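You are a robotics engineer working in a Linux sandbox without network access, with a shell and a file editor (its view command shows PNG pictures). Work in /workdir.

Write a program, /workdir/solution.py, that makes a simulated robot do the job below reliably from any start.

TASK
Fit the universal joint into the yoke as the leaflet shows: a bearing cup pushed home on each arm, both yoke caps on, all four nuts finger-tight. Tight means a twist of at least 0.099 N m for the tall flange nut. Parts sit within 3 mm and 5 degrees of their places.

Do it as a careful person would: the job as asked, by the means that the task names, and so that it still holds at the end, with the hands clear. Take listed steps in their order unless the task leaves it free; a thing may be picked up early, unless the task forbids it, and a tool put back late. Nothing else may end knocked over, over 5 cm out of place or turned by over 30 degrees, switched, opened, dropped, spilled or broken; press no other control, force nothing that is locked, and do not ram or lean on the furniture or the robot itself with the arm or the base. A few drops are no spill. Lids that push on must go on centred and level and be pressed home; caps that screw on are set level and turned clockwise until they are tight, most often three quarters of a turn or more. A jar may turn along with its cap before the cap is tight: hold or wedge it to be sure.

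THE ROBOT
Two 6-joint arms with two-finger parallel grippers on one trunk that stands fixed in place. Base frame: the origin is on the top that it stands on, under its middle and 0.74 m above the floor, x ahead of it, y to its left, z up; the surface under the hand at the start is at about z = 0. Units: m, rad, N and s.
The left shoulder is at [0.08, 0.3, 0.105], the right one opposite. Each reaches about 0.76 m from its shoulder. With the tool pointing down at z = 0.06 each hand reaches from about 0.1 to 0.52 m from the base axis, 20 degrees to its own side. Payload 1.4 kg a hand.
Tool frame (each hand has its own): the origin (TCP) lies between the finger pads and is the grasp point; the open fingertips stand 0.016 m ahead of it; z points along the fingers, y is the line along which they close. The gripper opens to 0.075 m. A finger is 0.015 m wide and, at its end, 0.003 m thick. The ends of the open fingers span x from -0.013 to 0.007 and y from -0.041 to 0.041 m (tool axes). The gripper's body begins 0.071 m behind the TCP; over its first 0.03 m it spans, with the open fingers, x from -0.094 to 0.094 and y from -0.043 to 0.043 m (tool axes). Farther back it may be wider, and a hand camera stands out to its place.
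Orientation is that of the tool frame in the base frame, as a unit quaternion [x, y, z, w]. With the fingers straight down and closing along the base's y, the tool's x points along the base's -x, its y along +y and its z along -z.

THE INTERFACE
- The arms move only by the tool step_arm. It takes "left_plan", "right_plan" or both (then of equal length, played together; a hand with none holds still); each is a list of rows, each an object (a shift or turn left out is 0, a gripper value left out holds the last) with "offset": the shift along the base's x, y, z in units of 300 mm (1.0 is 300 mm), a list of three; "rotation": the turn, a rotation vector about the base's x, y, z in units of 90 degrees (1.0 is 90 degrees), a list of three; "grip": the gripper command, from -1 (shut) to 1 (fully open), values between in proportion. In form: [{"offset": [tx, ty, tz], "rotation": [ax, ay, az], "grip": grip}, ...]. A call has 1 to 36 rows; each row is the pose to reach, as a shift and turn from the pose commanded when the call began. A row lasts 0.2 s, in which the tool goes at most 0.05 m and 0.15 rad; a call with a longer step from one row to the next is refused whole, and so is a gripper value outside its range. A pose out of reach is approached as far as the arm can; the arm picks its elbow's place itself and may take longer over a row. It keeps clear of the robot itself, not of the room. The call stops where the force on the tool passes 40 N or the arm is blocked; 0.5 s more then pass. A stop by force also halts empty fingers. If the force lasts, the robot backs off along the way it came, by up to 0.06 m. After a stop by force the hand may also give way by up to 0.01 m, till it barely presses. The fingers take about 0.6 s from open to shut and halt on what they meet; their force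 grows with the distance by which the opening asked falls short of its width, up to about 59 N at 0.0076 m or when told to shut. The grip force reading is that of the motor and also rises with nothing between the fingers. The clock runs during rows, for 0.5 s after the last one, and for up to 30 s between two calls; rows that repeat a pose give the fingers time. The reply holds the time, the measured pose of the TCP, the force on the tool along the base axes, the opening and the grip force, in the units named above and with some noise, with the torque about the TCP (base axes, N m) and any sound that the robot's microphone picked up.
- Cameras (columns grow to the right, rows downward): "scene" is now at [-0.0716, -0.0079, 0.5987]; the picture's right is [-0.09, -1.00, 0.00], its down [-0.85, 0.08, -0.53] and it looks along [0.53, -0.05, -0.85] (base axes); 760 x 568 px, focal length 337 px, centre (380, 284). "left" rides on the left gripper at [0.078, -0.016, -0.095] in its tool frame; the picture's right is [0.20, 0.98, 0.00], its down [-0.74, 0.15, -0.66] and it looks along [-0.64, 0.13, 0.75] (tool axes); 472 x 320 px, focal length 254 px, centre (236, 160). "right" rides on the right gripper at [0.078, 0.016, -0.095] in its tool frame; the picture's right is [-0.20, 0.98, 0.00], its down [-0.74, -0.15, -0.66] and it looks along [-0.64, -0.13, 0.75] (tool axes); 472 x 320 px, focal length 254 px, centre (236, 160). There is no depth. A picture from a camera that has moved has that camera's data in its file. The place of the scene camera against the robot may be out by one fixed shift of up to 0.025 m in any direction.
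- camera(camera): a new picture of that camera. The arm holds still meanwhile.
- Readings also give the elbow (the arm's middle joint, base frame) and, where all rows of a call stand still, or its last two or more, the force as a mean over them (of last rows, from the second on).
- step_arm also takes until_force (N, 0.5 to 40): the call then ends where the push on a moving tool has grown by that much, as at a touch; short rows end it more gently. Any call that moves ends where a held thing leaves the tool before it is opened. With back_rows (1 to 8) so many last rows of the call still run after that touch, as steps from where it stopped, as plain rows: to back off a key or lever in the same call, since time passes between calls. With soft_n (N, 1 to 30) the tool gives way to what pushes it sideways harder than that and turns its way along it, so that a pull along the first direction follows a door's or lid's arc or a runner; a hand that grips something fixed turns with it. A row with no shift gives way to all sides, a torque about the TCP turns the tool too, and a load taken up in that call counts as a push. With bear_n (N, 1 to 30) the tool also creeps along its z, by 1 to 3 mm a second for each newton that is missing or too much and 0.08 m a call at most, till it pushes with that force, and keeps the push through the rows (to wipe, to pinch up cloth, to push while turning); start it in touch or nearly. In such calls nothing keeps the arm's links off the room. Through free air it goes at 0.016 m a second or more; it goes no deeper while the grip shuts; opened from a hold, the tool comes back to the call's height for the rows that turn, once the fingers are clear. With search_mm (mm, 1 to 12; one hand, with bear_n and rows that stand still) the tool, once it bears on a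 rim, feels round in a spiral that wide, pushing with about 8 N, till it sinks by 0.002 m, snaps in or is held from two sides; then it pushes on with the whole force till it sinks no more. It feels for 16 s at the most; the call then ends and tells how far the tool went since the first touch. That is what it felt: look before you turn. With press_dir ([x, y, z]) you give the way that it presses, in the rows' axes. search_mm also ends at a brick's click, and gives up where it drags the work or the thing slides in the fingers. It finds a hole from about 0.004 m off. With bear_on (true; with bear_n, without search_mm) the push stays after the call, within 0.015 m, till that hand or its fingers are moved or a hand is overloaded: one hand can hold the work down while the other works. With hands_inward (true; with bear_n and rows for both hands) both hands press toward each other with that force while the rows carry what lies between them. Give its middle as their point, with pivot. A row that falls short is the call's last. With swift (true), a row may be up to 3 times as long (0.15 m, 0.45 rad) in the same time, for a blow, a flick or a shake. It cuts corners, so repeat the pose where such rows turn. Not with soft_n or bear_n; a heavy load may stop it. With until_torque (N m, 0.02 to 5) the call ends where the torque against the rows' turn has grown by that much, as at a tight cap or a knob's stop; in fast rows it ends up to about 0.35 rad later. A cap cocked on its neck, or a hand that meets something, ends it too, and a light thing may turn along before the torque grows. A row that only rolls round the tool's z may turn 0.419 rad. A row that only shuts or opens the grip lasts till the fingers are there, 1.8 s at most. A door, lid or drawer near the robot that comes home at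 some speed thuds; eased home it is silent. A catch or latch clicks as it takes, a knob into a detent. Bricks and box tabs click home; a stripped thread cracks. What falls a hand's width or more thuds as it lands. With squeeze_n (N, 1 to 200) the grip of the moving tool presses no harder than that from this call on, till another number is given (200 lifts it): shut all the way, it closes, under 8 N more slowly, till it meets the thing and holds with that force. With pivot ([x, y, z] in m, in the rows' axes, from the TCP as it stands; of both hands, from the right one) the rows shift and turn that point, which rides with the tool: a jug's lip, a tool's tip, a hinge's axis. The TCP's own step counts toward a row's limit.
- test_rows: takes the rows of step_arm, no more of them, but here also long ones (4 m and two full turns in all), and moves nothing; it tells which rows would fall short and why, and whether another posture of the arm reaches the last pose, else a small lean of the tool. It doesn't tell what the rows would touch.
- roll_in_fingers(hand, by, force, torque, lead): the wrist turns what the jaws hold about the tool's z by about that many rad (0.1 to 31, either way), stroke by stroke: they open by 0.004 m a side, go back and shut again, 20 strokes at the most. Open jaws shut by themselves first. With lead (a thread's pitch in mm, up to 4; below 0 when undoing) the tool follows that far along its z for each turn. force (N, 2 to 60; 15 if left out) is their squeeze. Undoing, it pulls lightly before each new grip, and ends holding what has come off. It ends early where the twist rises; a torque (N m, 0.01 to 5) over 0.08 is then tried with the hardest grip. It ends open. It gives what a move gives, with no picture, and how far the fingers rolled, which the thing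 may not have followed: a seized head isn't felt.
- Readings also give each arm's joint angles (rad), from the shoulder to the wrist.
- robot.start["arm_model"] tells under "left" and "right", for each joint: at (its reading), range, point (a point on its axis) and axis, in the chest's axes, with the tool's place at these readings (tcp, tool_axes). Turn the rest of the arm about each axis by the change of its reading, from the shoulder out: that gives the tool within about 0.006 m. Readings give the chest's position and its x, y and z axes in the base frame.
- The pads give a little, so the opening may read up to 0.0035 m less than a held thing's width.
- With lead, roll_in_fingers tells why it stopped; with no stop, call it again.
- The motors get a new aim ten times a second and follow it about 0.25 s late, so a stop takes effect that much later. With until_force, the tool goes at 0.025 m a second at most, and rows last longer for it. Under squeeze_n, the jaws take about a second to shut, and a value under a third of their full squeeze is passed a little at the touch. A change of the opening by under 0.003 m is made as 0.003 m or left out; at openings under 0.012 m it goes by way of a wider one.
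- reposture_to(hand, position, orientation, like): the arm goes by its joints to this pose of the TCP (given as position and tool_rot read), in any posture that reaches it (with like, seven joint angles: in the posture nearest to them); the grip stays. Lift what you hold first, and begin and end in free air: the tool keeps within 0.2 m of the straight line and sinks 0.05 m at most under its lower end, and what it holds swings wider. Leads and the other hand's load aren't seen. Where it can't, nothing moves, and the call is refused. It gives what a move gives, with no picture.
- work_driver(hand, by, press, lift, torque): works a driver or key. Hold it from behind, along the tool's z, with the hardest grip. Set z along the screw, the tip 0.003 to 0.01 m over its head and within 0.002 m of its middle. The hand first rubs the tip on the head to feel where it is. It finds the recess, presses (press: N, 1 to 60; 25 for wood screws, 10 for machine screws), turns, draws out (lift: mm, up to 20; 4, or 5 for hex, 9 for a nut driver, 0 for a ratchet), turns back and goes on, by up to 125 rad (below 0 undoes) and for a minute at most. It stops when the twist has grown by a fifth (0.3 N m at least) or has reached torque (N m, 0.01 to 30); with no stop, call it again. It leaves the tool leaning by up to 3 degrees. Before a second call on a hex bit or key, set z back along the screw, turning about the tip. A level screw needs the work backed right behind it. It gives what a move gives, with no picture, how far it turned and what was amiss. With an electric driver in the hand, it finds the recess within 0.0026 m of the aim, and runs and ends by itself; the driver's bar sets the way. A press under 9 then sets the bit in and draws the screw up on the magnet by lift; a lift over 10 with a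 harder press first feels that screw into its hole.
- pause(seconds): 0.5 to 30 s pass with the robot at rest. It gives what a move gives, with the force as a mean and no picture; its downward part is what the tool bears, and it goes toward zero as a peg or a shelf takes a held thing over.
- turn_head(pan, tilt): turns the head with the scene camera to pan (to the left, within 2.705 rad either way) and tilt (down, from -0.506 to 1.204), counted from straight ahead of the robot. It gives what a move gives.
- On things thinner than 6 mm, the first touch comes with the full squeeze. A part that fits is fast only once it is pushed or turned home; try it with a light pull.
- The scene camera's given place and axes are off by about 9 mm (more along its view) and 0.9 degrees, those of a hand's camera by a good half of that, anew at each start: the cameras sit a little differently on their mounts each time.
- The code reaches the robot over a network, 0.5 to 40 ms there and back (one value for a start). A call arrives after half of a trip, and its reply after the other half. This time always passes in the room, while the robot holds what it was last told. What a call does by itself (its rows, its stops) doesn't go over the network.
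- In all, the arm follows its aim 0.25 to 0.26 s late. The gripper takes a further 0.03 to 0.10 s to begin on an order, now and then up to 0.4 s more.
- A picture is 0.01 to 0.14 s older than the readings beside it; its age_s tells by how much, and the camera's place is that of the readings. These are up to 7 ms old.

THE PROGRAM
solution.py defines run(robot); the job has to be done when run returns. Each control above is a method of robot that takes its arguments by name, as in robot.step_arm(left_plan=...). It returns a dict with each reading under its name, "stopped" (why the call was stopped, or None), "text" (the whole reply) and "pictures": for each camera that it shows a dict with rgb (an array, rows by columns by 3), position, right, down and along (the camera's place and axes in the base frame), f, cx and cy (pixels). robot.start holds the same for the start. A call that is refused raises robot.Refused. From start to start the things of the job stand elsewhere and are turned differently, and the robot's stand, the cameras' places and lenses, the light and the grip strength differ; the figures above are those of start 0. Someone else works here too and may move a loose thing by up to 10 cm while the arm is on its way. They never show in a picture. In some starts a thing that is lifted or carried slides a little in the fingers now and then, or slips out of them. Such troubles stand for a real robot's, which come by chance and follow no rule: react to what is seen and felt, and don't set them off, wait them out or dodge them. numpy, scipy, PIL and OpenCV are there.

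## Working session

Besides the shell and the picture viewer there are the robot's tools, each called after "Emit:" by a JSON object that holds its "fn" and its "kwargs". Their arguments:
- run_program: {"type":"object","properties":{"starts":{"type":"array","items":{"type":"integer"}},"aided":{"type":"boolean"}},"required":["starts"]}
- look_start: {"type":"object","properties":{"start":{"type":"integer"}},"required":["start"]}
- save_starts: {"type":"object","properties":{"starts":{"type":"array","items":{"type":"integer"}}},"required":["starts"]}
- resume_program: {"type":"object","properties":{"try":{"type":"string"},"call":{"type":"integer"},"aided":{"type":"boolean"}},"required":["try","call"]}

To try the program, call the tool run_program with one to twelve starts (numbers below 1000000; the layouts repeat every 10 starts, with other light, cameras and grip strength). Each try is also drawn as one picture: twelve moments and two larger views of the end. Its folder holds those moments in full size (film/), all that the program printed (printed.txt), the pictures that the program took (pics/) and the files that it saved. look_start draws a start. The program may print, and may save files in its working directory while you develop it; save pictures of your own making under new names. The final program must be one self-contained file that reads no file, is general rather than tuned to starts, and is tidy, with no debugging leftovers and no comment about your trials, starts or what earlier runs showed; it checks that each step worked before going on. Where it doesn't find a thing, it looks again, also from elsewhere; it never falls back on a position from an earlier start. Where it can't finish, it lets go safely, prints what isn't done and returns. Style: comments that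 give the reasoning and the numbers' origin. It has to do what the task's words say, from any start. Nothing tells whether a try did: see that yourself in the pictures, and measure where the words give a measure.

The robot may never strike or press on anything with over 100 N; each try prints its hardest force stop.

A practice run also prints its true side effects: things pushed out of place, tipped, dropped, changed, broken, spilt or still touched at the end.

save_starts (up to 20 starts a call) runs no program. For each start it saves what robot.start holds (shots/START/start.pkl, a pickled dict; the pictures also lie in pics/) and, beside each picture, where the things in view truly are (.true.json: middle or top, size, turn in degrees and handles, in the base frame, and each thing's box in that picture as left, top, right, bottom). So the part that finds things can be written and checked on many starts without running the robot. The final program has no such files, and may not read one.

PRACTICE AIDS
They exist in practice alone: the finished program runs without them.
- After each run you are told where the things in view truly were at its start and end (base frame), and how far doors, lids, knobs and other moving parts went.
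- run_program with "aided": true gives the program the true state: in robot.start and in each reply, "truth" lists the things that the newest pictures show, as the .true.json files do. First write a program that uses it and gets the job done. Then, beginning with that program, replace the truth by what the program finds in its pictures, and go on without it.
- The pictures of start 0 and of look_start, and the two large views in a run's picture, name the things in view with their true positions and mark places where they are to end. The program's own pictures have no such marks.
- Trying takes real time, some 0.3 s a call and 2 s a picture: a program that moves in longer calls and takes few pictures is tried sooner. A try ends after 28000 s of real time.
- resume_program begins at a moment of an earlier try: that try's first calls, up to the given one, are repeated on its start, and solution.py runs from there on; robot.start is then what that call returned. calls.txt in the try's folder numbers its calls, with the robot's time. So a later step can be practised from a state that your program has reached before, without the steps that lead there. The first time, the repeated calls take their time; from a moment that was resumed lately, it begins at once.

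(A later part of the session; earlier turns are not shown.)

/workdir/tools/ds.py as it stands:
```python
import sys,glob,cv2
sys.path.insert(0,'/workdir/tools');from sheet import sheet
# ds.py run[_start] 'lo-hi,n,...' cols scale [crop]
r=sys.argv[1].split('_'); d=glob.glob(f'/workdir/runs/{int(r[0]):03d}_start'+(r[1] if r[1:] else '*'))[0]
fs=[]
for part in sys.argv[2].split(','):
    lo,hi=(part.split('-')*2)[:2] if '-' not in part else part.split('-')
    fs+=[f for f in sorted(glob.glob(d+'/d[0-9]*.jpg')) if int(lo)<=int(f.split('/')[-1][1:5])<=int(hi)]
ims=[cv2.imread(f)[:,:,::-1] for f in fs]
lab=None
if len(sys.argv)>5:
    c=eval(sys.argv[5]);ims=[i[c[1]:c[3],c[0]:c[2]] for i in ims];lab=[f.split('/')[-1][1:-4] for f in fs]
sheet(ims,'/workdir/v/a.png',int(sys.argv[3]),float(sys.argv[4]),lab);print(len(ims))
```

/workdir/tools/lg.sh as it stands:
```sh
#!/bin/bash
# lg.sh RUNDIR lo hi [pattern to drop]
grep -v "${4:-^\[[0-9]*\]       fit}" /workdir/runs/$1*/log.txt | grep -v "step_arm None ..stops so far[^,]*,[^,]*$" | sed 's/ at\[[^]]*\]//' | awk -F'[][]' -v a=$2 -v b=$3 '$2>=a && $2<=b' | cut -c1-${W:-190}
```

Emit:
{"fn": "run_program", "kwargs": {"starts": [100,101,102,103,104,105,106,107,108,109,110,111]}}

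```text
start 100: the program ran to its end; ended at 1719 s after 1051 calls; force stops 0; side effects: none; picture: runs/050_start100/film.png
truly, at the start (base frame, m): new joint spider middle [0.285, 0.007, 0.012], turned 167.0 degrees; bearing cup middle [0.314, -0.264, 0.022], turned -36.0 degrees; bearing cup middle [0.36, -0.296, 0.022], turned -36.0 degrees; bearing cup middle [0.405, -0.329, 0.022], turned -36.0 degrees; bearing cup middle [0.45, -0.362, 0.022], turned -36.0 degrees; yoke cap middle [0.217, 0.09, 0.01], turned -96.0 degrees; yoke cap middle [0.175, 0.16, 0.01], turned 166.0 degrees; tall flange nut middle [0.385, -0.044, 0.007], turned 90.0 degrees; tall flange nut middle [0.409, -0.232, 0.007], turned 94.0 degrees; tall flange nut middle [0.159, -0.143, 0.007], turned 134.0 degrees; tall flange nut middle [0.328, -0.377, 0.015], turned 149.0 degrees; joint parts board middle [0.364, -0.339, 0.008], turned -36.0 degrees; scrap tray middle [0.555, -0.449, 0.015], turned -45.0 degrees; universal joint leaflet middle [0.463, 0.071, 0.133], turned -46.0 degrees; new float middle [0.619, -0.569, 0.01], turned -45.0 degrees; brown float middle [0.682, -0.506, 0.01], turned -45.0 degrees
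truly, at the end (base frame, m): new joint spider middle [0.227, -0.12, 0.066], turned 135.0 degrees; bearing cup middle [0.204, -0.143, 0.066], turned -45.0 degrees; bearing cup middle [0.204, -0.097, 0.066], turned -135.0 degrees; bearing cup middle [0.25, -0.097, 0.066], turned 135.0 degrees; yoke cap middle [0.25, -0.143, 0.076], turned -135.0 degrees; yoke cap middle [0.203, -0.096, 0.076], turned -135.0 degrees; tall flange nut middle [0.233, -0.16, 0.092], turned 27.0 degrees; tall flange nut middle [0.187, -0.113, 0.092], turned 146.0 degrees; tall flange nut middle [0.266, -0.127, 0.092], turned -155.0 degrees; tall flange nut middle [0.219, -0.081, 0.092], turned -155.0 degrees; joint parts board middle [0.364, -0.339, 0.008], turned -36.0 degrees; scrap tray middle [0.555, -0.449, 0.015], turned -45.0 degrees; new float middle [0.619, -0.569, 0.01], turned -45.0 degrees; brown float middle [0.682, -0.506, 0.01], turned -45.0 degrees; universal joint leaflet middle [0.463, 0.071, 0.133], turned -46.0 degrees
Working on the second cap: stopped in row 6 (right hand): the held thing left the tool; the commanded pose is now the measured one.
Working on the second cap: the cap has slipped out of the fingers.
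Working on the first nut: the first nut does not go in.
Working on the first nut: the nut does not lie as it seemed to.
Working on the first nut: stopped in row 5 (right hand): the held thing left the tool; the commanded pose is now the measured one.
Working on the first nut: the nut has slipped out of the fingers.
The joint is fitted and the nuts are tight.

start 101: the program ran to its end; ended at 1965 s after 1120 calls; force stops 0; side effects: none; picture: runs/050_start101/film.png
truly, at the start (base frame, m): new joint spider middle [0.214, 0.04, 0.012], turned 157.0 degrees; bearing cup middle [0.359, -0.176, 0.022], turned -50.0 degrees; bearing cup middle [0.395, -0.219, 0.022], turned -50.0 degrees; bearing cup middle [0.431, -0.262, 0.022], turned -50.0 degrees; bearing cup middle [0.467, -0.305, 0.022], turned -50.0 degrees; yoke cap middle [0.116, 0.001, 0.01], turned -12.0 degrees; yoke cap middle [0.106, -0.17, 0.01], turned -39.0 degrees; tall flange nut middle [0.183, -0.212, 0.007], turned 79.0 degrees; tall flange nut middle [0.305, -0.409, 0.007], turned -99.0 degrees; tall flange nut middle [0.592, -0.27, 0.007], turned -17.0 degrees; joint parts board middle [0.388, -0.261, 0.008], turned -50.0 degrees; scrap tray middle [0.555, -0.449, 0.015], turned -45.0 degrees; universal joint leaflet middle [0.493, 0.064, 0.133], turned -58.0 degrees; new float middle [0.619, -0.569, 0.01], turned -45.0 degrees
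truly, at the end (base frame, m): new joint spider middle [0.227, -0.12, 0.066], turned 135.0 degrees; bearing cup middle [0.25, -0.144, 0.066], turned 45.0 degrees; bearing cup middle [0.25, -0.097, 0.066], turned 135.0 degrees; bearing cup middle [0.204, -0.143, 0.066], turned 135.0 degrees; bearing cup middle [0.204, -0.097, 0.066], turned -135.0 degrees; yoke cap middle [0.203, -0.097, 0.076], turned 45.0 degrees; yoke cap middle [0.25, -0.144, 0.076], turned -135.0 degrees; tall flange nut middle [0.266, -0.127, 0.092], turned 88.0 degrees; tall flange nut middle [0.187, -0.113, 0.092], turned -31.0 degrees; tall flange nut middle [0.233, -0.16, 0.092], turned -31.0 degrees; tall flange nut middle [0.219, -0.081, 0.092], turned -85.0 degrees; scrap tray middle [0.555, -0.449, 0.015], turned -45.0 degrees; joint parts board middle [0.388, -0.261, 0.008], turned -50.0 degrees; universal joint leaflet middle [0.493, 0.064, 0.133], turned -58.0 degrees; new float middle [0.619, -0.569, 0.01], turned -45.0 degrees; brown float middle [0.682, -0.506, 0.01], turned -45.0 degrees
Working on the spider: stopped in row 7 (left hand): the held thing left the tool; the commanded pose is now the measured one.
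Working on the spider: the spider has slipped out of the fingers.
Working on the cup of the first saddle: the cup did not come down as it should.
Working on the cup of the first saddle: the cup has slipped out of the fingers.
Working on the cup of the second saddle: the cup has slipped out of the fingers.
Working on the second nut: there is no way to take the nut.
Working on the fourth nut: there is no way to take the nut.
The joint is fitted and the nuts are tight.

start 102: the program ran to its end; ended at 1705 s after 1019 calls; force stops 0; side effects: none; picture: runs/050_start102/film.png
truly, at the start (base frame, m): new joint spider middle [0.154, 0.006, 0.012], turned -22.0 degrees; bearing cup middle [0.225, -0.27, 0.022], turned -94.0 degrees; bearing cup middle [0.221, -0.326, 0.022], turned -94.0 degrees; yoke cap middle [0.359, 0.048, 0.01], turned 4.0 degrees; yoke cap middle [0.148, 0.163, 0.01], turned -8.0 degrees; tall flange nut middle [0.327, -0.086, 0.017], turned 103.0 degrees; tall flange nut middle [0.28, -0.38, 0.007], turned 33.0 degrees; tall flange nut middle [0.363, -0.105, 0.007], turned -75.0 degrees; tall flange nut middle [0.259, -0.197, 0.007], turned -156.0 degrees; joint parts board middle [0.187, -0.352, 0.008], turned -94.0 degrees; universal joint leaflet middle [0.571, -0.068, 0.133], turned -98.0 degrees; scrap tray middle [0.275, -0.56, 0.015], turned -90.0 degrees; brown float middle [0.325, -0.69, 0.01], turned -90.0 degrees; new float middle [0.235, -0.69, 0.01], turned -90.0 degrees
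truly, at the end (base frame, m): new joint spider middle [0.275, -0.095, 0.066], turned 0.0 degrees; bearing cup middle [0.308, -0.095, 0.066], turned 90.0 degrees; bearing cup middle [0.275, -0.128, 0.066], turned 0.0 degrees; bearing cup middle [0.275, -0.062, 0.066], turned 180.0 degrees; bearing cup middle [0.243, -0.095, 0.066], turned -90.0 degrees; yoke cap middle [0.275, -0.128, 0.076], turned 0.0 degrees; yoke cap middle [0.276, -0.062, 0.076], turned 180.0 degrees; tall flange nut middle [0.298, -0.128, 0.092], turned 108.0 degrees; tall flange nut middle [0.252, -0.062, 0.092], turned 43.0 degrees; tall flange nut middle [0.252, -0.128, 0.092], turned -137.0 degrees; tall flange nut middle [0.298, -0.062, 0.092], turned -137.0 degrees; scrap tray middle [0.275, -0.56, 0.015], turned -90.0 degrees; joint parts board middle [0.187, -0.351, 0.008], turned -94.0 degrees; brown float middle [0.325, -0.69, 0.01], turned -90.0 degrees; new float middle [0.235, -0.69, 0.01], turned -90.0 degrees; universal joint leaflet middle [0.571, -0.068, 0.133], turned -98.0 degrees
Working on the first nut: the hand met something.
The joint is fitted and the nuts are tight.

start 103: the program ran to its end; ended at 1517 s after 872 calls; force stops 0; side effects: none; picture: runs/050_start103/film.png
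truly, at the start (base frame, m): new joint spider middle [0.191, -0.35, 0.012], turned 131.0 degrees; bearing cup middle [0.369, -0.311, 0.022], turned -46.0 degrees; bearing cup middle [0.408, -0.351, 0.022], turned -46.0 degrees; bearing cup middle [0.447, -0.391, 0.022], turned -46.0 degrees; bearing cup middle [0.486, -0.431, 0.022], turned -46.0 degrees; yoke cap middle [0.312, -0.079, 0.01], turned -154.0 degrees; yoke cap middle [0.034, 0.156, 0.01], turned -102.0 degrees; tall flange nut middle [0.216, -0.048, 0.007], turned -128.0 degrees; tall flange nut middle [0.397, -0.172, 0.007], turned 83.0 degrees; tall flange nut middle [0.546, -0.309, 0.007], turned -164.0 degrees; joint parts board middle [0.405, -0.394, 0.008], turned -46.0 degrees; scrap tray middle [0.555, -0.52, 0.015], turned -45.0 degrees; universal joint leaflet middle [0.484, 0.036, 0.133], turned -39.0 degrees; new float middle [0.619, -0.64, 0.01], turned -45.0 degrees
truly, at the end (base frame, m): new joint spider middle [0.227, -0.191, 0.066], turned -135.0 degrees; bearing cup middle [0.204, -0.214, 0.066], turned -45.0 degrees; bearing cup middle [0.204, -0.168, 0.066], turned -135.0 degrees; bearing cup middle [0.25, -0.168, 0.066], turned 135.0 degrees; yoke cap middle [0.25, -0.214, 0.076], turned -136.0 degrees; yoke cap middle [0.203, -0.168, 0.076], turned -135.0 degrees; tall flange nut middle [0.187, -0.184, 0.092], turned 28.0 degrees; tall flange nut middle [0.266, -0.198, 0.092], turned 147.0 degrees; tall flange nut middle [0.233, -0.231, 0.092], turned 27.0 degrees; tall flange nut middle [0.219, -0.151, 0.092], turned -152.0 degrees; joint parts board middle [0.404, -0.393, 0.008], turned -46.0 degrees; scrap tray middle [0.555, -0.52, 0.015], turned -45.0 degrees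; new float middle [0.619, -0.64, 0.01], turned -45.0 degrees; brown float middle [0.682, -0.576, 0.01], turned -45.0 degrees; universal joint leaflet middle [0.484, 0.036, 0.133], turned -39.0 degrees
Working on the second cap: there is no way to take the cap.
The joint is fitted and the nuts are tight.

start 104: the program ran to its end; ended at 1581 s after 927 calls; force stops 0; side effects: none; picture: runs/050_start104/film.png
truly, at the start (base frame, m): new joint spider middle [0.175, 0.176, 0.012], turned -137.0 degrees; bearing cup middle [0.263, -0.201, 0.022], turned -90.0 degrees; bearing cup middle [0.263, -0.257, 0.022], turned -90.0 degrees; bearing cup middle [0.263, -0.313, 0.022], turned -90.0 degrees; bearing cup middle [0.262, -0.369, 0.022], turned -90.0 degrees; yoke cap middle [0.222, 0.08, 0.01], turned 173.0 degrees; yoke cap middle [0.413, 0.262, 0.01], turned -24.0 degrees; tall flange nut middle [0.142, -0.447, 0.007], turned -141.0 degrees; tall flange nut middle [0.365, -0.203, 0.007], turned 70.0 degrees; tall flange nut middle [0.389, -0.002, 0.007], turned 126.0 degrees; tall flange nut middle [0.161, -0.052, 0.007], turned 172.0 degrees; joint parts board middle [0.231, -0.285, 0.008], turned -90.0 degrees; universal joint leaflet middle [0.535, -0.06, 0.133], turned -90.0 degrees; scrap tray middle [0.275, -0.51, 0.015], turned -90.0 degrees; brown float middle [0.325, -0.64, 0.01], turned -90.0 degrees; new float middle [0.235, -0.64, 0.01], turned -90.0 degrees
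truly, at the end (base frame, m): new joint spider middle [0.275, -0.046, 0.066], turned 180.0 degrees; bearing cup middle [0.243, -0.045, 0.066], turned -90.0 degrees; bearing cup middle [0.275, -0.078, 0.066], turned 0.0 degrees; bearing cup middle [0.308, -0.046, 0.066], turned 90.0 degrees; yoke cap middle [0.275, -0.012, 0.076], turned -180.0 degrees; yoke cap middle [0.275, -0.078, 0.076], turned 0.0 degrees; tall flange nut middle [0.252, -0.012, 0.092], turned -18.0 degrees; tall flange nut middle [0.298, -0.012, 0.092], turned 40.0 degrees; tall flange nut middle [0.252, -0.078, 0.092], turned 40.0 degrees; tall flange nut middle [0.298, -0.078, 0.092], turned 103.0 degrees; scrap tray middle [0.275, -0.51, 0.015], turned -90.0 degrees; joint parts board middle [0.231, -0.284, 0.008], turned -90.0 degrees; universal joint leaflet middle [0.535, -0.06, 0.133], turned -90.0 degrees; brown float middle [0.325, -0.64, 0.01], turned -90.0 degrees; new float middle [0.235, -0.64, 0.01], turned -90.0 degrees
The joint is fitted and the nuts are tight.

start 105: the program ran to its end; ended at 1743 s after 995 calls; force stops 0; side effects: none; picture: runs/050_start105/film.png
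truly, at the start (base frame, m): new joint spider middle [0.314, 0.206, 0.012], turned -77.0 degrees; bearing cup middle [0.296, -0.2, 0.022], turned -83.0 degrees; bearing cup middle [0.302, -0.255, 0.022], turned -83.0 degrees; bearing cup middle [0.309, -0.311, 0.022], turned -83.0 degrees; bearing cup middle [0.315, -0.367, 0.022], turned -83.0 degrees; yoke cap middle [0.165, 0.318, 0.01], turned 175.0 degrees; yoke cap middle [0.436, -0.045, 0.01], turned -133.0 degrees; tall flange nut middle [0.262, -0.219, 0.015], turned -145.0 degrees; tall flange nut middle [0.16, -0.241, 0.007], turned 174.0 degrees; tall flange nut middle [0.175, -0.097, 0.007], turned 58.0 degrees; tall flange nut middle [0.372, -0.138, 0.007], turned 176.0 degrees; joint parts board middle [0.274, -0.287, 0.008], turned -83.0 degrees; scrap tray middle [0.275, -0.51, 0.015], turned -90.0 degrees; universal joint leaflet middle [0.614, 0.04, 0.133], turned -94.0 degrees; brown float middle [0.325, -0.64, 0.01], turned -90.0 degrees; new float middle [0.235, -0.64, 0.01], turned -90.0 degrees
truly, at the end (base frame, m): new joint spider middle [0.275, -0.046, 0.066], turned -90.0 degrees; bearing cup middle [0.275, -0.079, 0.066], turned 0.0 degrees; bearing cup middle [0.275, -0.013, 0.066], turned -180.0 degrees; bearing cup middle [0.243, -0.046, 0.066], turned -90.0 degrees; bearing cup middle [0.308, -0.046, 0.066], turned 90.0 degrees; yoke cap middle [0.275, -0.012, 0.076], turned 0.0 degrees; yoke cap middle [0.275, -0.078, 0.076], turned 180.0 degrees; tall flange nut middle [0.298, -0.012, 0.092], turned 113.0 degrees; tall flange nut middle [0.252, -0.078, 0.092], turned -18.0 degrees; tall flange nut middle [0.252, -0.012, 0.092], turned -119.0 degrees; tall flange nut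 middle [0.298, -0.078, 0.092], turned 163.0 degrees; joint parts board middle [0.274, -0.286, 0.008], turned -83.0 degrees; scrap tray middle [0.275, -0.51, 0.015], turned -90.0 degrees; brown float middle [0.325, -0.64, 0.01], turned -90.0 degrees; new float middle [0.235, -0.64, 0.01], turned -90.0 degrees; universal joint leaflet middle [0.614, 0.04, 0.133], turned -94.0 degrees
Working on the cup of the second free arm: stopped in row 30 (right hand): the held thing left the tool; the commanded pose is now the measured one.
Working on the cup of the second free arm: the cup has slipped out of the fingers.
The joint is fitted and the nuts are tight.

start 106: the program ran to its end; ended at 1796 s after 1060 calls; force stops 0; side effects: none; picture: runs/050_start106/film.png
truly, at the start (base frame, m): new joint spider middle [0.347, -0.018, 0.012], turned 107.0 degrees; bearing cup middle [0.297, -0.362, 0.022], turned -88.0 degrees; bearing cup middle [0.299, -0.418, 0.022], turned -88.0 degrees; bearing cup middle [0.3, -0.474, 0.022], turned -88.0 degrees; bearing cup middle [0.302, -0.53, 0.022], turned -88.0 degrees; yoke cap middle [0.107, -0.103, 0.01], turned -131.0 degrees; yoke cap middle [0.072, 0.119, 0.01], turned -108.0 degrees; tall flange nut middle [-0.037, -0.474, 0.007], turned -43.0 degrees; tall flange nut middle [0.315, -0.289, 0.007], turned -118.0 degrees; tall flange nut middle [0.355, -0.232, 0.007], turned -160.0 degrees; tall flange nut middle [0.263, -0.353, 0.015], turned 134.0 degrees; scrap tray middle [0.225, -0.66, 0.015], turned -90.0 degrees; joint parts board middle [0.267, -0.447, 0.008], turned -88.0 degrees; new float middle [0.185, -0.79, 0.01], turned -90.0 degrees; brown float middle [0.275, -0.79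, 0.01], turned -90.0 degrees
truly, at the end (base frame, m): new joint spider middle [0.226, -0.196, 0.066], turned 90.0 degrees; bearing cup middle [0.258, -0.196, 0.066], turned -91.0 degrees; bearing cup middle [0.225, -0.229, 0.066], turned 0.0 degrees; bearing cup middle [0.193, -0.195, 0.066], turned -90.0 degrees; bearing cup middle [0.225, -0.163, 0.066], turned -180.0 degrees; yoke cap middle [0.225, -0.228, 0.076], turned -179.0 degrees; yoke cap middle [0.226, -0.162, 0.076], turned -179.0 degrees; tall flange nut middle [0.202, -0.162, 0.092], turned 29.0 degrees; tall flange nut middle [0.248, -0.162, 0.092], turned -138.0 degrees; tall flange nut middle [0.202, -0.228, 0.092], turned 148.0 degrees; tall flange nut middle [0.248, -0.228, 0.092], turned -135.0 degrees; scrap tray middle [0.225, -0.66, 0.015], turned -90.0 degrees; joint parts board middle [0.268, -0.447, 0.008], turned -88.0 degrees; new float middle [0.185, -0.79, 0.01], turned -90.0 degrees; brown float middle [0.275, -0.79, 0.01], turned -90.0 degrees; universal joint leaflet middle [0.563, -0.139, 0.133], turned -90.0 degrees
Looking for a cup: the right hand gets no clear sight of the yoke.
Working on the cup of the first free arm: stopped in row 4 (right hand): the held thing left the tool; the commanded pose is now the measured one.
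Working on the cup of the first free arm: the cup has slipped out of the fingers.
The joint is fitted and the nuts are tight.

start 107: the program ran to its end; ended at 1760 s after 1028 calls; force stops 0; side effects: none; picture: runs/050_start107/film.png
truly, at the start (base frame, m): new joint spider middle [0.194, 0.236, 0.012], turned -70.0 degrees; bearing cup middle [0.224, -0.232, 0.022], turned -95.0 degrees; bearing cup middle [0.219, -0.288, 0.022], turned -95.0 degrees; bearing cup middle [0.215, -0.344, 0.022], turned -95.0 degrees; yoke cap middle [0.34, 0.368, 0.01], turned 77.0 degrees; yoke cap middle [0.427, 0.235, 0.01], turned -127.0 degrees; tall flange nut middle [0.303, -0.163, 0.007], turned -79.0 degrees; tall flange nut middle [0.096, 0.001, 0.007], turned -111.0 degrees; tall flange nut middle [0.281, -0.237, 0.007], turned 125.0 degrees; tall flange nut middle [0.158, -0.233, 0.015], turned 87.0 degrees; universal joint leaflet middle [0.58, -0.128, 0.133], turned -99.0 degrees; joint parts board middle [0.185, -0.314, 0.008], turned -95.0 degrees; scrap tray middle [0.275, -0.51, 0.015], turned -90.0 degrees; brown float middle [0.325, -0.64, 0.01], turned -90.0 degrees; new float middle [0.235, -0.64, 0.01], turned -90.0 degrees
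truly, at the end (base frame, m): new joint spider middle [0.275, -0.045, 0.066], turned 180.0 degrees; bearing cup middle [0.243, -0.045, 0.066], turned -90.0 degrees; bearing cup middle [0.308, -0.045, 0.066], turned 90.0 degrees; yoke cap middle [0.275, -0.012, 0.076], turned -180.0 degrees; yoke cap middle [0.275, -0.078, 0.076], turned -180.0 degrees; tall flange nut middle [0.298, -0.078, 0.092], turned -78.0 degrees; tall flange nut middle [0.252, -0.012, 0.092], turned -136.0 degrees; tall flange nut middle [0.252, -0.078, 0.092], turned 101.0 degrees; tall flange nut middle [0.298, -0.012, 0.092], turned 86.0 degrees; scrap tray middle [0.275, -0.51, 0.015], turned -90.0 degrees; universal joint leaflet middle [0.58, -0.128, 0.133], turned -99.0 degrees; joint parts board middle [0.185, -0.311, 0.008], turned -94.0 degrees; new float middle [0.235, -0.64, 0.01], turned -90.0 degrees
Working on the second cap: stopped in row 5 (left hand): the held thing left the tool; the commanded pose is now the measured one.
Working on the second cap: the cap has slipped out of the fingers.
The joint is fitted and the nuts are tight.

start 108: the program ran to its end; ended at 2728 s after 1809 calls; force stops 4, the hardest at 47 N; side effects: none; picture: runs/050_start108/film.png
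truly, at the start (base frame, m): new joint spider middle [0.407, -0.025, 0.012], turned 99.0 degrees; bearing cup middle [0.316, -0.234, 0.022], turned -90.0 degrees; bearing cup middle [0.315, -0.29, 0.022], turned -90.0 degrees; bearing cup middle [0.315, -0.346, 0.022], turned -90.0 degrees; bearing cup middle [0.314, -0.402, 0.022], turned -90.0 degrees; yoke cap middle [0.418, 0.123, 0.01], turned -116.0 degrees; yoke cap middle [0.398, 0.244, 0.01], turned 141.0 degrees; tall flange nut middle [0.129, -0.229, 0.007], turned 18.0 degrees; tall flange nut middle [0.114, -0.043, 0.007], turned 134.0 degrees; tall flange nut middle [0.411, -0.178, 0.007], turned 34.0 degrees; tall flange nut middle [0.183, -0.073, 0.007], turned -54.0 degrees; joint parts board middle [0.283, -0.319, 0.008], turned -90.0 degrees; scrap tray middle [0.275, -0.51, 0.015], turned -90.0 degrees; universal joint leaflet middle [0.618, -0.109, 0.133], turned -97.0 degrees; brown float middle [0.325, -0.64, 0.01], turned -90.0 degrees; new float middle [0.235, -0.64, 0.01], turned -90.0 degrees
truly, at the end (base frame, m): new joint spider middle [0.275, -0.045, 0.066], turned 90.0 degrees; bearing cup middle [0.275, -0.077, 0.066], turned 0.0 degrees; bearing cup middle [0.308, -0.044, 0.066], turned 90.0 degrees; bearing cup middle [0.243, -0.045, 0.066], turned -90.0 degrees; bearing cup middle [0.275, -0.012, 0.066], turned 180.0 degrees; yoke cap middle [0.276, -0.013, 0.076], turned 180.0 degrees; yoke cap middle [0.275, -0.079, 0.076], turned -180.0 degrees; tall flange nut middle [0.252, -0.078, 0.092], turned 39.0 degrees; tall flange nut middle [0.298, -0.012, 0.092], turned -140.0 degrees; tall flange nut middle [0.252, -0.012, 0.092], turned 43.0 degrees; tall flange nut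 middle [0.298, -0.078, 0.092], turned -138.0 degrees; joint parts board middle [0.283, -0.319, 0.008], turned -91.0 degrees; scrap tray middle [0.275, -0.51, 0.015], turned -90.0 degrees; brown float middle [0.325, -0.64, 0.01], turned -90.0 degrees; universal joint leaflet middle [0.618, -0.109, 0.133], turned -97.0 degrees; new float middle [0.235, -0.64, 0.01], turned -90.0 degrees
Working on the spider: stopped in row 5 (left hand): the held thing left the tool; the commanded pose is now the measured one.
Working on the spider: the spider has slipped out of the fingers.
Working on the cup of the first saddle: the cup is no longer where it was.
Working on the cup of the second saddle: the yoke does not show from here.
Working on the cup of the second saddle: the yoke does not show from here.
Working on the cup of the first free arm: the yoke does not show from here.
Working on the cup of the first free arm: the yoke does not show from here.
Working on the second nut: the second nut does not follow the fingers.
Working on the second nut: the second nut does not follow the fingers.
Working on the second nut: the second nut jams before it is down.
Working on the second nut: the second nut does not follow the fingers.
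Working on the second nut: the second nut does not follow the fingers.
Working on the third nut: the third nut does not follow the fingers.
Working on the fourth nut: the yoke does not show from here.
Working on the fourth nut: the yoke does not show from here.
Working on the fourth nut: the fourth nut does not follow the fingers.
Working on the fourth nut: the fourth nut does not follow the fingers.
Working on the fourth nut: the fourth nut does not follow the fingers.
Working on the fourth nut: the fourth nut does not follow the fingers.
Working on the fourth nut: the fourth nut does not follow the fingers.
Working on the fourth nut: the fourth nut does not follow the fingers.
Working on the fourth nut: the fourth nut does not follow the fingers.
Working on the fourth nut: the fourth nut jams before it is down.
The joint is fitted and the nuts are tight.

start 109: the program ran to its end; ended at 1557 s after 949 calls; force stops 0; side effects: none; picture: runs/050_start109/film.png
truly, at the start (base frame, m): new joint spider middle [0.357, -0.038, 0.012], turned 80.0 degrees; bearing cup middle [0.305, -0.289, 0.022], turned -86.0 degrees; bearing cup middle [0.309, -0.345, 0.022], turned -86.0 degrees; bearing cup middle [0.314, -0.401, 0.022], turned -86.0 degrees; yoke cap middle [0.409, 0.051, 0.01], turned 40.0 degrees; yoke cap middle [0.182, 0.176, 0.01], turned 135.0 degrees; tall flange nut middle [0.199, -0.201, 0.007], turned -51.0 degrees; tall flange nut middle [0.132, -0.164, 0.007], turned 67.0 degrees; tall flange nut middle [0.352, -0.221, 0.007], turned -88.0 degrees; joint parts board middle [0.28, -0.376, 0.008], turned -86.0 degrees; universal joint leaflet middle [0.589, -0.161, 0.133], turned -83.0 degrees; scrap tray middle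 [0.275, -0.61, 0.015], turned -90.0 degrees
truly, at the end (base frame, m): new joint spider middle [0.275, -0.145, 0.066], turned 90.0 degrees; bearing cup middle [0.243, -0.146, 0.066], turned -90.0 degrees; bearing cup middle [0.308, -0.145, 0.066], turned 90.0 degrees; yoke cap middle [0.275, -0.178, 0.076], turned 0.0 degrees; yoke cap middle [0.275, -0.112, 0.076], turned 0.0 degrees; tall flange nut middle [0.252, -0.112, 0.092], turned -135.0 degrees; tall flange nut middle [0.298, -0.112, 0.092], turned -78.0 degrees; tall flange nut middle [0.252, -0.178, 0.092], turned 42.0 degrees; tall flange nut middle [0.298, -0.178, 0.092], turned -76.0 degrees; scrap tray middle [0.275, -0.61, 0.015], turned -90.0 degrees; joint parts board middle [0.28, -0.372, 0.008], turned -85.0 degrees; brown float middle [0.325, -0.74, 0.01], turned -90.0 degrees; new float middle [0.235, -0.74, 0.01], turned -90.0 degrees; universal joint leaflet middle [0.589, -0.161, 0.133], turned -83.0 degrees
The joint is fitted and the nuts are tight.

start 110: the program ran to its end; ended at 1740 s after 1032 calls; force stops 0; side effects: none; picture: runs/050_start110/film.png
truly, at the start (base frame, m): new joint spider middle [0.285, 0.007, 0.012], turned 167.0 degrees; bearing cup middle [0.314, -0.264, 0.022], turned -36.0 degrees; bearing cup middle [0.36, -0.296, 0.022], turned -36.0 degrees; bearing cup middle [0.405, -0.329, 0.022], turned -36.0 degrees; bearing cup middle [0.45, -0.362, 0.022], turned -36.0 degrees; yoke cap middle [0.217, 0.09, 0.01], turned -96.0 degrees; yoke cap middle [0.175, 0.16, 0.01], turned 166.0 degrees; tall flange nut middle [0.385, -0.044, 0.007], turned 90.0 degrees; tall flange nut middle [0.409, -0.232, 0.007], turned 94.0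 degrees; tall flange nut middle [0.159, -0.143, 0.007], turned 134.0 degrees; tall flange nut middle [0.328, -0.377, 0.015], turned 149.0 degrees; joint parts board middle [0.364, -0.339, 0.008], turned -36.0 degrees; scrap tray middle [0.555, -0.449, 0.015], turned -45.0 degrees; universal joint leaflet middle [0.463, 0.071, 0.133], turned -46.0 degrees; new float middle [0.619, -0.569, 0.01], turned -45.0 degrees
truly, at the end (base frame, m): new joint spider middle [0.226, -0.119, 0.066], turned 135.0 degrees; bearing cup middle [0.249, -0.096, 0.066], turned 135.0 degrees; bearing cup middle [0.25, -0.143, 0.066], turned -134.0 degrees; bearing cup middle [0.203, -0.142, 0.066], turned -45.0 degrees; bearing cup middle [0.203, -0.096, 0.066], turned -135.0 degrees; yoke cap middle [0.25, -0.143, 0.076], turned -135.0 degrees; yoke cap middle [0.203, -0.096, 0.076], turned 45.0 degrees; tall flange nut middle [0.266, -0.127, 0.092], turned 29.0 degrees; tall flange nut middle [0.187, -0.113, 0.092], turned 147.0 degrees; tall flange nut middle [0.233, -0.16, 0.092], turned 33.0 degrees; tall flange nut middle [0.219, -0.081, 0.092], turned -173.0 degrees; joint parts board middle [0.364, -0.339, 0.008], turned -36.0 degrees; scrap tray middle [0.555, -0.449, 0.015], turned -45.0 degrees; new float middle [0.619, -0.569, 0.01], turned -45.0 degrees; universal joint leaflet middle [0.463, 0.071, 0.133], turned -46.0 degrees; brown float middle [0.682, -0.506, 0.01], turned -45.0 degrees
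Working on the cup of the first saddle: the cup has slipped out of the fingers.
Working on the cup of the first saddle: the fingers did not close on the cup as they should.
The joint is fitted and the nuts are tight.

start 111: the program ran to its end; ended at 1950 s after 1044 calls; force stops 0; side effects: none; picture: runs/050_start111/film.png
truly, at the start (base frame, m): new joint spider middle [0.214, 0.04, 0.012], turned 157.0 degrees; bearing cup middle [0.359, -0.176, 0.022], turned -50.0 degrees; bearing cup middle [0.395, -0.219, 0.022], turned -50.0 degrees; bearing cup middle [0.431, -0.262, 0.022], turned -50.0 degrees; bearing cup middle [0.467, -0.305, 0.022], turned -50.0 degrees; yoke cap middle [0.116, 0.001, 0.01], turned -12.0 degrees; yoke cap middle [0.106, -0.17, 0.01], turned -39.0 degrees; tall flange nut middle [0.183, -0.212, 0.007], turned 79.0 degrees; tall flange nut middle [0.305, -0.409, 0.007], turned -99.0 degrees; tall flange nut middle [0.592, -0.27, 0.007], turned -17.0 degrees; joint parts board middle [0.388, -0.261, 0.008], turned -50.0 degrees; scrap tray middle [0.555, -0.449, 0.015], turned -45.0 degrees; universal joint leaflet middle [0.493, 0.064, 0.133], turned -58.0 degrees; new float middle [0.619, -0.569, 0.01], turned -45.0 degrees; brown float middle [0.682, -0.506, 0.01], turned -45.0 degrees
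truly, at the end (base frame, m): new joint spider middle [0.227, -0.12, 0.066], turned 45.0 degrees; bearing cup middle [0.25, -0.097, 0.066], turned 135.0 degrees; bearing cup middle [0.204, -0.144, 0.066], turned -45.0 degrees; bearing cup middle [0.204, -0.098, 0.066], turned -135.0 degrees; yoke cap middle [0.203, -0.097, 0.076], turned -135.0 degrees; yoke cap middle [0.25, -0.144, 0.076], turned -135.0 degrees; tall flange nut middle [0.266, -0.127, 0.092], turned 87.0 degrees; tall flange nut middle [0.187, -0.113, 0.092], turned -34.0 degrees; tall flange nut middle [0.233, -0.16, 0.092], turned -34.0 degrees; tall flange nut middle [0.219, -0.081, 0.092], turned -174.0 degrees; joint parts board middle [0.389, -0.262, 0.008], turned -50.0 degrees; scrap tray middle [0.555, -0.449, 0.015], turned -45.0 degrees; new float middle [0.619, -0.569, 0.01], turned -45.0 degrees; universal joint leaflet middle [0.493, 0.064, 0.133], turned -58.0 degrees; brown float middle [0.682, -0.506, 0.01], turned -45.0 degrees
Working on the fourth nut: there is no way to take the nut.
The joint is fitted and the nuts are tight.
```

```bash
cd /workdir && grep -n -E "calibrate|PRINT|step_arm stopped|achieve|survey" runs/050_start108/log.txt | cut -c1-260 | head -90; grep "fit YOKE" runs/050_start108/log.txt | awk '{print $4}' | sort -n | awk '{a[NR]=$1} END{print NR, a[int(NR*0.05)], a[int(NR*0.25)], a[int(NR*0.5)], a[int(NR*0.75)]}'; for s in 100 101 102 103 104 105 106 107 109; do grep "fit YOKE" runs/050_start$s/log.txt | awk '{print $4}' | sort -n | awk '{a[NR]=$1} END{print NR, a[int(NR*0.05)], a[int(NR*0.25)], a[int(NR*0.5)], a[int(NR*0.75)]}'; done
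```

```text
1:[0] > survey t=0.0 real=0
2:[5] < survey [292.8 -41.3 0.0 -0.0 -0.0 -90.7] leaflet [631.1 -109.4 0.0 -0.0 -0.0 -98.0]
3:[5] > achieve the spider t=7.3 real=12
7:[5] > calibrate left t=7.3 real=12
15:[17] < calibrate errors [-1.1 0.3 -0.7 -3.0 -0.8 -3.4 -0.0 0.7 0.1 2.7 -0.0 -0.0] base [7.7 9.4 0.0] true [17.8 3.7 0.0] mount [3.1 3.2 -3.3 0.0 -0.2 0.2] 0.98
57:[31]     step_arm stopped in row 5 (left hand): the held thing left the tool; the commanded pose is now the measured one ['stopped in row 5 (left hand): the held thing left the tool; the commanded pose is now the measured one']
58:[32] PRINT Working on the spider: stopped in row 5 (left hand): the held thing left the tool; the commanded pose is now the measured one.
62:[33] PRINT Working on the spider: the spider has slipped out of the fingers.
187:[76] > achieve the cup of the first saddle t=138.8 real=234
191:[76] > calibrate right t=138.8 real=244
201:[91] < calibrate errors [-2.6 -0.5 2.4 2.1 -0.5 -4.5 -0.0 -7.5 -1.4 -5.4 -0.0 0.0] base [20.3 11.2 0.0] true [17.8 3.7 0.0] mount [5.8 -3.4 -6.5 -0.0 0.1 -0.3] 0.96
293:[116] PRINT Working on the cup of the first saddle: the cup is no longer where it was.
463:[173] > achieve the cup of the second saddle t=313.3 real=534
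612:[225] PRINT Working on the cup of the second saddle: the yoke does not show from here.
641:[234] PRINT Working on the cup of the second saddle: the yoke does not show from here.
854:[308] > achieve the cup of the first free arm t=523.3 real=881
1004:[355] PRINT Working on the cup of the first free arm: the yoke does not show from here.
1033:[364] PRINT Working on the cup of the first free arm: the yoke does not show from here.
1238:[435] > achieve the cup of the second free arm t=737.4 real=1198
1500:[509] > achieve the cup of the first saddle t=881.9 real=1409
1513:[511] > achieve the cup of the second saddle t=884.2 real=1412
1526:[513] > achieve the cup of the first free arm t=886.3 real=1414
1539:[515] > achieve the first cap t=888.5 real=1417
1711:[578] > achieve the second cap t=978.8 real=1558
1914:[651] > achieve the first nut t=1102.6 real=1737
2140:[778]     step_arm stopped in row 13 (right hand): the torque grew by the amount asked; the commanded pose is now the measured one ['stopped in row 13 (right hand): the torque grew by the amount asked; the commanded pose is now the measured one']
2148:[785]     step_arm stopped in row 4 (right hand): the torque grew by the amount asked; the commanded pose is now the measured one ['stopped in row 4 (right hand): the torque grew by the amount asked; the commanded pose is now the measured one']
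2156:[792]     step_arm stopped in row 2 (right hand): the torque grew by the amount asked; the commanded pose is now the measured one ['stopped in row 2 (right hand): the torque grew by the amount asked; the commanded pose is now the measured one']
2162:[796] > achieve the second nut t=1316.8 real=1960
2323:[864]     step_arm stopped in row 3 (right hand): the held thing left the tool; the commanded pose is now the measured one ['stopped in row 3 (right hand): the held thing left the tool; the commanded pose is now the measured one']
2351:[890] PRINT Working on the second nut: the second nut does not follow the fingers.
2446:[973] PRINT Working on the second nut: the second nut does not follow the fingers.
2467:[983]     step_arm stopped in row 11 (right hand): the torque grew by the amount asked; the commanded pose is now the measured one ['stopped in row 11 (right hand): the torque grew by the amount asked; the commanded pose is now the measured one']
2475:[990]     step_arm stopped in row 2 (right hand): the torque grew by the amount asked; the commanded pose is now the measured one ['stopped in row 2 (right hand): the torque grew by the amount asked; the commanded pose is now the measured one']
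2481:[994] PRINT Working on the second nut: the second nut jams before it is down.
2520:[1021] PRINT Working on the second nut: the second nut does not follow the fingers.
2549:[1038] PRINT Working on the second nut: the second nut does not follow the fingers.
2586:[1063]     step_arm stopped in row 20 (left hand): the torque grew by the amount asked; the commanded pose is now the measured one ['stopped in row 20 (left hand): the torque grew by the amount asked; the commanded pose is now the measured one']
2594:[1070]     step_arm stopped in row 3 (left hand): the torque grew by the amount asked; the commanded pose is now the measured one ['stopped in row 3 (left hand): the torque grew by the amount asked; the commanded pose is now the measured one']
2600:[1074] > achieve the third nut t=1714.2 real=2362
2981:[1259]     step_arm stopped in row 14 (right hand): the torque grew by the amount asked; the commanded pose is now the measured one ['stopped in row 14 (right hand): the torque grew by the amount asked; the commanded pose is now the measured one']
2987:[1263] PRINT Working on the third nut: the third nut does not follow the fingers.
3008:[1273]     step_arm stopped in row 3 (right hand): the torque grew by the amount asked; the commanded pose is now the measured one ['stopped in row 3 (right hand): the torque grew by the amount asked; the commanded pose is now the measured one']
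3016:[1280]     step_arm stopped in row 2 (right hand): the torque grew by the amount asked; the commanded pose is now the measured one ['stopped in row 2 (right hand): the torque grew by the amount asked; the commanded pose is now the measured one']
3022:[1284] > achieve the fourth nut t=2047.7 real=2621
3147:[1321]     step_arm stopped in row 3 (right hand): the force on the tool passed its limit at 42 N (the readings are from after the stop); the commanded pose is now the measured one ['stopped in row 3 (right hand): the force on the tool passed its limit at
3153:[1322] PRINT Working on the fourth nut: the yoke does not show from here.
3230:[1349] PRINT Working on the fourth nut: the yoke does not show from here.
3404:[1422] PRINT Working on the fourth nut: the fourth nut does not follow the fingers.
3447:[1451] PRINT Working on the fourth nut: the fourth nut does not follow the fingers.
3525:[1515] PRINT Working on the fourth nut: the fourth nut does not follow the fingers.
3564:[1542] PRINT Working on the fourth nut: the fourth nut does not follow the fingers.
3607:[1571] PRINT Working on the fourth nut: the fourth nut does not follow the fingers.
3626:[1579]     step_arm stopped in row 4 (right hand): the force on the tool passed its limit at 47 N (the readings are from after the stop); the commanded pose is now the measured one ['stopped in row 4 (right hand): the force on the tool passed its limit at
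3632:[1584]     step_arm stopped in row 5 (right hand): the force on the tool passed its limit at 41 N (the readings are from after the stop); the commanded pose is now the measured one ['stopped in row 5 (right hand): the force on the tool passed its limit at
3638:[1589]     step_arm stopped in row 6 (right hand): the force on the tool passed its limit at 42 N (the readings are from after the stop); the commanded pose is now the measured one ['stopped in row 6 (right hand): the force on the tool passed its limit at
3649:[1598] PRINT Working on the fourth nut: the fourth nut does not follow the fingers.
3684:[1622]     step_arm stopped in row 1 (right hand): the held thing left the tool; the commanded pose is now the measured one ['stopped in row 1 (right hand): the held thing left the tool; the commanded pose is now the measured one']
3690:[1626] PRINT Working on the fourth nut: the fourth nut does not follow the fingers.
3846:[1770]     step_arm stopped in row 9 (left hand): the torque grew by the amount asked; the commanded pose is now the measured one ['stopped in row 9 (left hand): the torque grew by the amount asked; the commanded pose is now the measured one']
3854:[1777]     step_arm stopped in row 3 (left hand): the torque grew by the amount asked; the commanded pose is now the measured one ['stopped in row 3 (left hand): the torque grew by the amount asked; the commanded pose is now the measured one']
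3860:[1781] PRINT Working on the fourth nut: the fourth nut jams before it is down.
3881:[1791]     step_arm stopped in row 3 (left hand): the torque grew by the amount asked; the commanded pose is now the measured one ['stopped in row 3 (left hand): the torque grew by the amount asked; the commanded pose is now the measured one']
3889:[1798]     step_arm stopped in row 2 (left hand): the torque grew by the amount asked; the commanded pose is now the measured one ['stopped in row 2 (left hand): the torque grew by the amount asked; the commanded pose is now the measured one']
3895:[1802] > achieve the cup of the first free arm t=2712.9 real=3189
3909:[1806] > achieve the cup of the second free arm t=2717.4 real=3193
3924:[1809] PRINT The joint is fitted and the nuts are tight.
937 0.00 0.44 0.66 0.79
567 0.00 0.85 0.88 0.92
544 0.00 0.66 0.79 0.83
515 0.37 0.83 0.88 0.91
385 0.00 0.82 0.88 0.91
433 0.00 0.78 0.85 0.89
456 0.00 0.76 0.82 0.86
523 0.00 0.73 0.77 0.82
479 0.45 0.74 0.81 0.86
464 0.00 0.82 0.87 0.91
```

```bash
cd /workdir && sed -n 191,201p runs/050_start108/log.txt | cut -c1-200; W=220 tools/lg.sh 050_start108 850 892; python3 tools/ds.py 50_108 '81,86,218,222,224,858,867,874,882' 3 0.6
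```

```text
[76] > calibrate right t=138.8 real=244
[76] > park t=138.8 real=244
[77]    travel ->  (0.1s) left miss[2.3 0.4 1.2 -0.1 -0.1 -0.1] q=[-1 25 71 80 -1 -4] at[422.7 300.7 131.6 -4.1 176.3 0.5] w=75.0 g=0.1 F=[-5.4, -0.2, -2.6] M=[-0.02, -0.03, -0.03]
[78]    travel ->  (0.1s) right miss[-0.0 -2.8 -0.8 -0.1 0.1 -0.2] q=[63 -12 111 61 15 -16] at[230.7 -87.9 152.3 -97.1 121.8 -8.0] w=75.0 g=0.1 F=[-1.0, -2.6, -3.2] M=[-0.04, -0.01, 0.01]
[80]    travel ->  (0.1s) right miss[0.9 1.8 0.2 0.1 -0.9 0.4] q=[15 -6 115 60 -41 -8] at[274.3 -131.8 138.4 -36.5 156.8 61.2] w=75.0 g=0.1 F=[-1.6, -0.9, 0.0] M=[-0.04, -0.08, -0.04]
[82]    travel ->  (0.1s) right miss[-2.6 0.2 0.4 0.4 0.7 0.2] q=[35 -41 139 41 -12 55] at[216.0 -99.3 138.7 19.3 150.5 51.2] w=75.0 g=0.0 F=[1.9, 0.0, 1.7] M=[-0.01, 0.05, 0.05]
[84]    travel ->  (0.1s) right miss[0.0 1.0 -0.7 1.2 -0.1 -0.1] q=[86 8 102 74 40 8] at[198.1 -46.6 136.9 -94.8 114.2 -40.3] w=75.0 g=0.1 F=[0.5, -3.8, -2.2] M=[0.07, 0.06, -0.03]
[86]    travel ->  (0.1s) right miss[2.0 -0.8 1.1 -0.4 -0.5 0.0] q=[79 -32 135 48 29 -49] at[226.3 -107.9 138.7 -124.2 71.3 -26.8] w=75.0 g=0.1 F=[0.0, 2.8, 0.4] M=[-0.01, -0.04, -0.04]
[88]    travel ->  (0.1s) right miss[-1.3 -1.5 -0.5 -0.3 -0.1 0.0] q=[60 -47 143 42 9 -58] at[235.2 -129.8 127.9 -116.4 74.7 -9.7] w=75.0 g=0.1 F=[0.5, 1.1, 1.7] M=[-0.01, -0.01, 0.0]
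[90]    travel ->  (0.1s) right miss[2.4 0.9 0.5 0.3 -0.8 0.3] q=[32 -17 116 59 -22 -44] at[272.3 -124.4 145.3 -99.6 117.6 26.3] w=75.0 g=0.0 F=[-2.2, -1.6, -2.3] M=[0.0, -0.1, 0.0]
[91] < calibrate errors [-2.6 -0.5 2.4 2.1 -0.5 -4.5 -0.0 -7.5 -1.4 -5.4 -0.0 0.0] base [20.3 11.2 0.0] true [17.8 3.7 0.0] mount [5.8 -3.4 -6.5 -0.0 0.1 -0.3] 0.96
[850]    glide ->  (0.0s) miss[0.5 -0.4 7.6 0.3 -0.7 0.5] w=22.3 g=0.4 F=[-1.9, -0.3, 14.4] M=[-0.22, 0.09, -0.09]
[851]    open_to 0.0220 ->  (0.0s) w=22.3 g=0.0 F=[-1.5, 4.4, 14.4] M=[-0.27, 0.16, 0.01]
[855]    glide ->  (0.0s) miss[-0.5 -0.6 1.2 -0.2 -0.0 0.0] w=22.3 g=0.1 F=[-1.8, -1.8, -0.9] M=[-0.08, 0.0, 0.04]
[856]    open_to 0 ->  (0.0s) w=14.9 g=27.2 F=[-3.2, -5.0, -0.7] M=[0.06, -0.05, 0.02]
[857]    turn None by 179 w=14.3 g=31.8 F=[-1.3, -7.0, 5.7] M=[0.21, -0.11, 0.06]
[858]    open_to 0.0220 ->  (0.0s) w=22.1 g=0.1 F=[1.3, -1.6, 7.3] M=[-0.01, -0.04, 0.09]
[862]    glide ->  (0.0s) miss[0.2 0.2 1.8 0.2 -0.0 -0.2] w=22.3 g=0.4 F=[0.6, 1.0, 1.8] M=[-0.03, 0.06, -0.07]
[863]    open_to 0 ->  (0.0s) w=13.9 g=29.0 F=[-2.4, 1.8, 4.0] M=[0.05, -0.06, 0.04]
[864]     step_arm stopped in row 3 (right hand): the held thing left the tool; the commanded pose is now the measured one ['stopped in row 3 (right hand): the held thing left the tool; the commanded pose is now the meas
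[864]    turn stopped in row 3 (right hand): the held thing left the tool; the commanded pose is now the measured one by 35 w=0.0 g=41.5 F=[0.5, 0.4, 1.9] M=[0.01, 0.0, -0.02]
[865]    open_to 0.0220 ->  (0.0s) w=22.1 g=0.0 F=[2.2, 4.2, 1.0] M=[0.0, 0.0, -0.02]
[869]    glide ->  (0.0s) miss[0.4 -0.8 2.3 -0.0 0.1 -0.0] w=22.1 g=0.0 F=[0.0, 0.2, 0.9] M=[-0.01, 0.08, -0.07]
[870]    open_to 0 ->  (0.0s) w=14.9 g=26.2 F=[0.6, 1.3, 0.6] M=[0.15, -0.01, 0.18]
[871]    turn None by 211 w=0.0 g=0.1 F=[4.3, 4.6, 2.2] M=[0.04, -0.02, 0.05]
[872]    open_to 0.0220 ->  (0.0s) w=21.7 g=0.1 F=[0.0, 0.8, -2.9] M=[0.13, 0.0, 0.02]
[876]    glide ->  (0.0s) miss[5.3 -3.3 8.2 -0.4 -2.2 -0.2] w=22.1 g=0.1 F=[-2.7, 3.2, 17.6] M=[-0.22, 0.29, -0.05]
[877]    open_to 0.0220 ->  (0.0s) w=22.1 g=0.1 F=[-2.4, 4.2, 17.6] M=[-0.22, 0.31, -0.07]
[881]    glide ->  (0.0s) miss[1.1 -0.5 7.9 0.1 -0.9 0.4] w=22.1 g=0.0 F=[-1.5, 3.6, 16.9] M=[-0.29, 0.15, -0.04]
[882]    open_to 0.0220 ->  (0.0s) w=22.1 g=0.1 F=[-1.2, 5.0, 16.4] M=[-0.36, 0.17, -0.04]
[886]    glide ->  (0.0s) miss[-0.0 0.5 7.9 0.6 -1.0 -0.0] w=22.1 g=0.1 F=[-3.5, 0.6, 15.9] M=[-0.31, 0.18, 0.0]
[887]    open_to 0.0220 ->  (0.0s) w=22.1 g=0.1 F=[-2.4, 3.2, 17.9] M=[-0.36, 0.18, -0.02]
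[890] PRINT Working on the second nut: the second nut does not follow the fingers.
[890] > finish t=1442.5 real=2110
[890] > check t=1442.5 real=2110
[890] > visit [270.2 -8.0 111.0] nut[270.2 -8.0 95.8 0.0 0.0 22.9]  [0.0 0.0 1000.0] t=1442.5 real=2110
[891]    open_to 0.0750 ->  (0.0s) w=75.0 g=0.1 F=[0.3, 2.8, 0.5] M=[-0.01, -0.02, 0.03]
[892]    travel ->  (0.1s) right miss[-0.5 -2.5 -0.6 -0.6 -0.2 0.6] q=[58 -8 105 60 -11 -78] w=75.0 g=0.2 F=[1.6, 3.3, 1.5] M=[-0.09, -0.03, 0.01]
1
```

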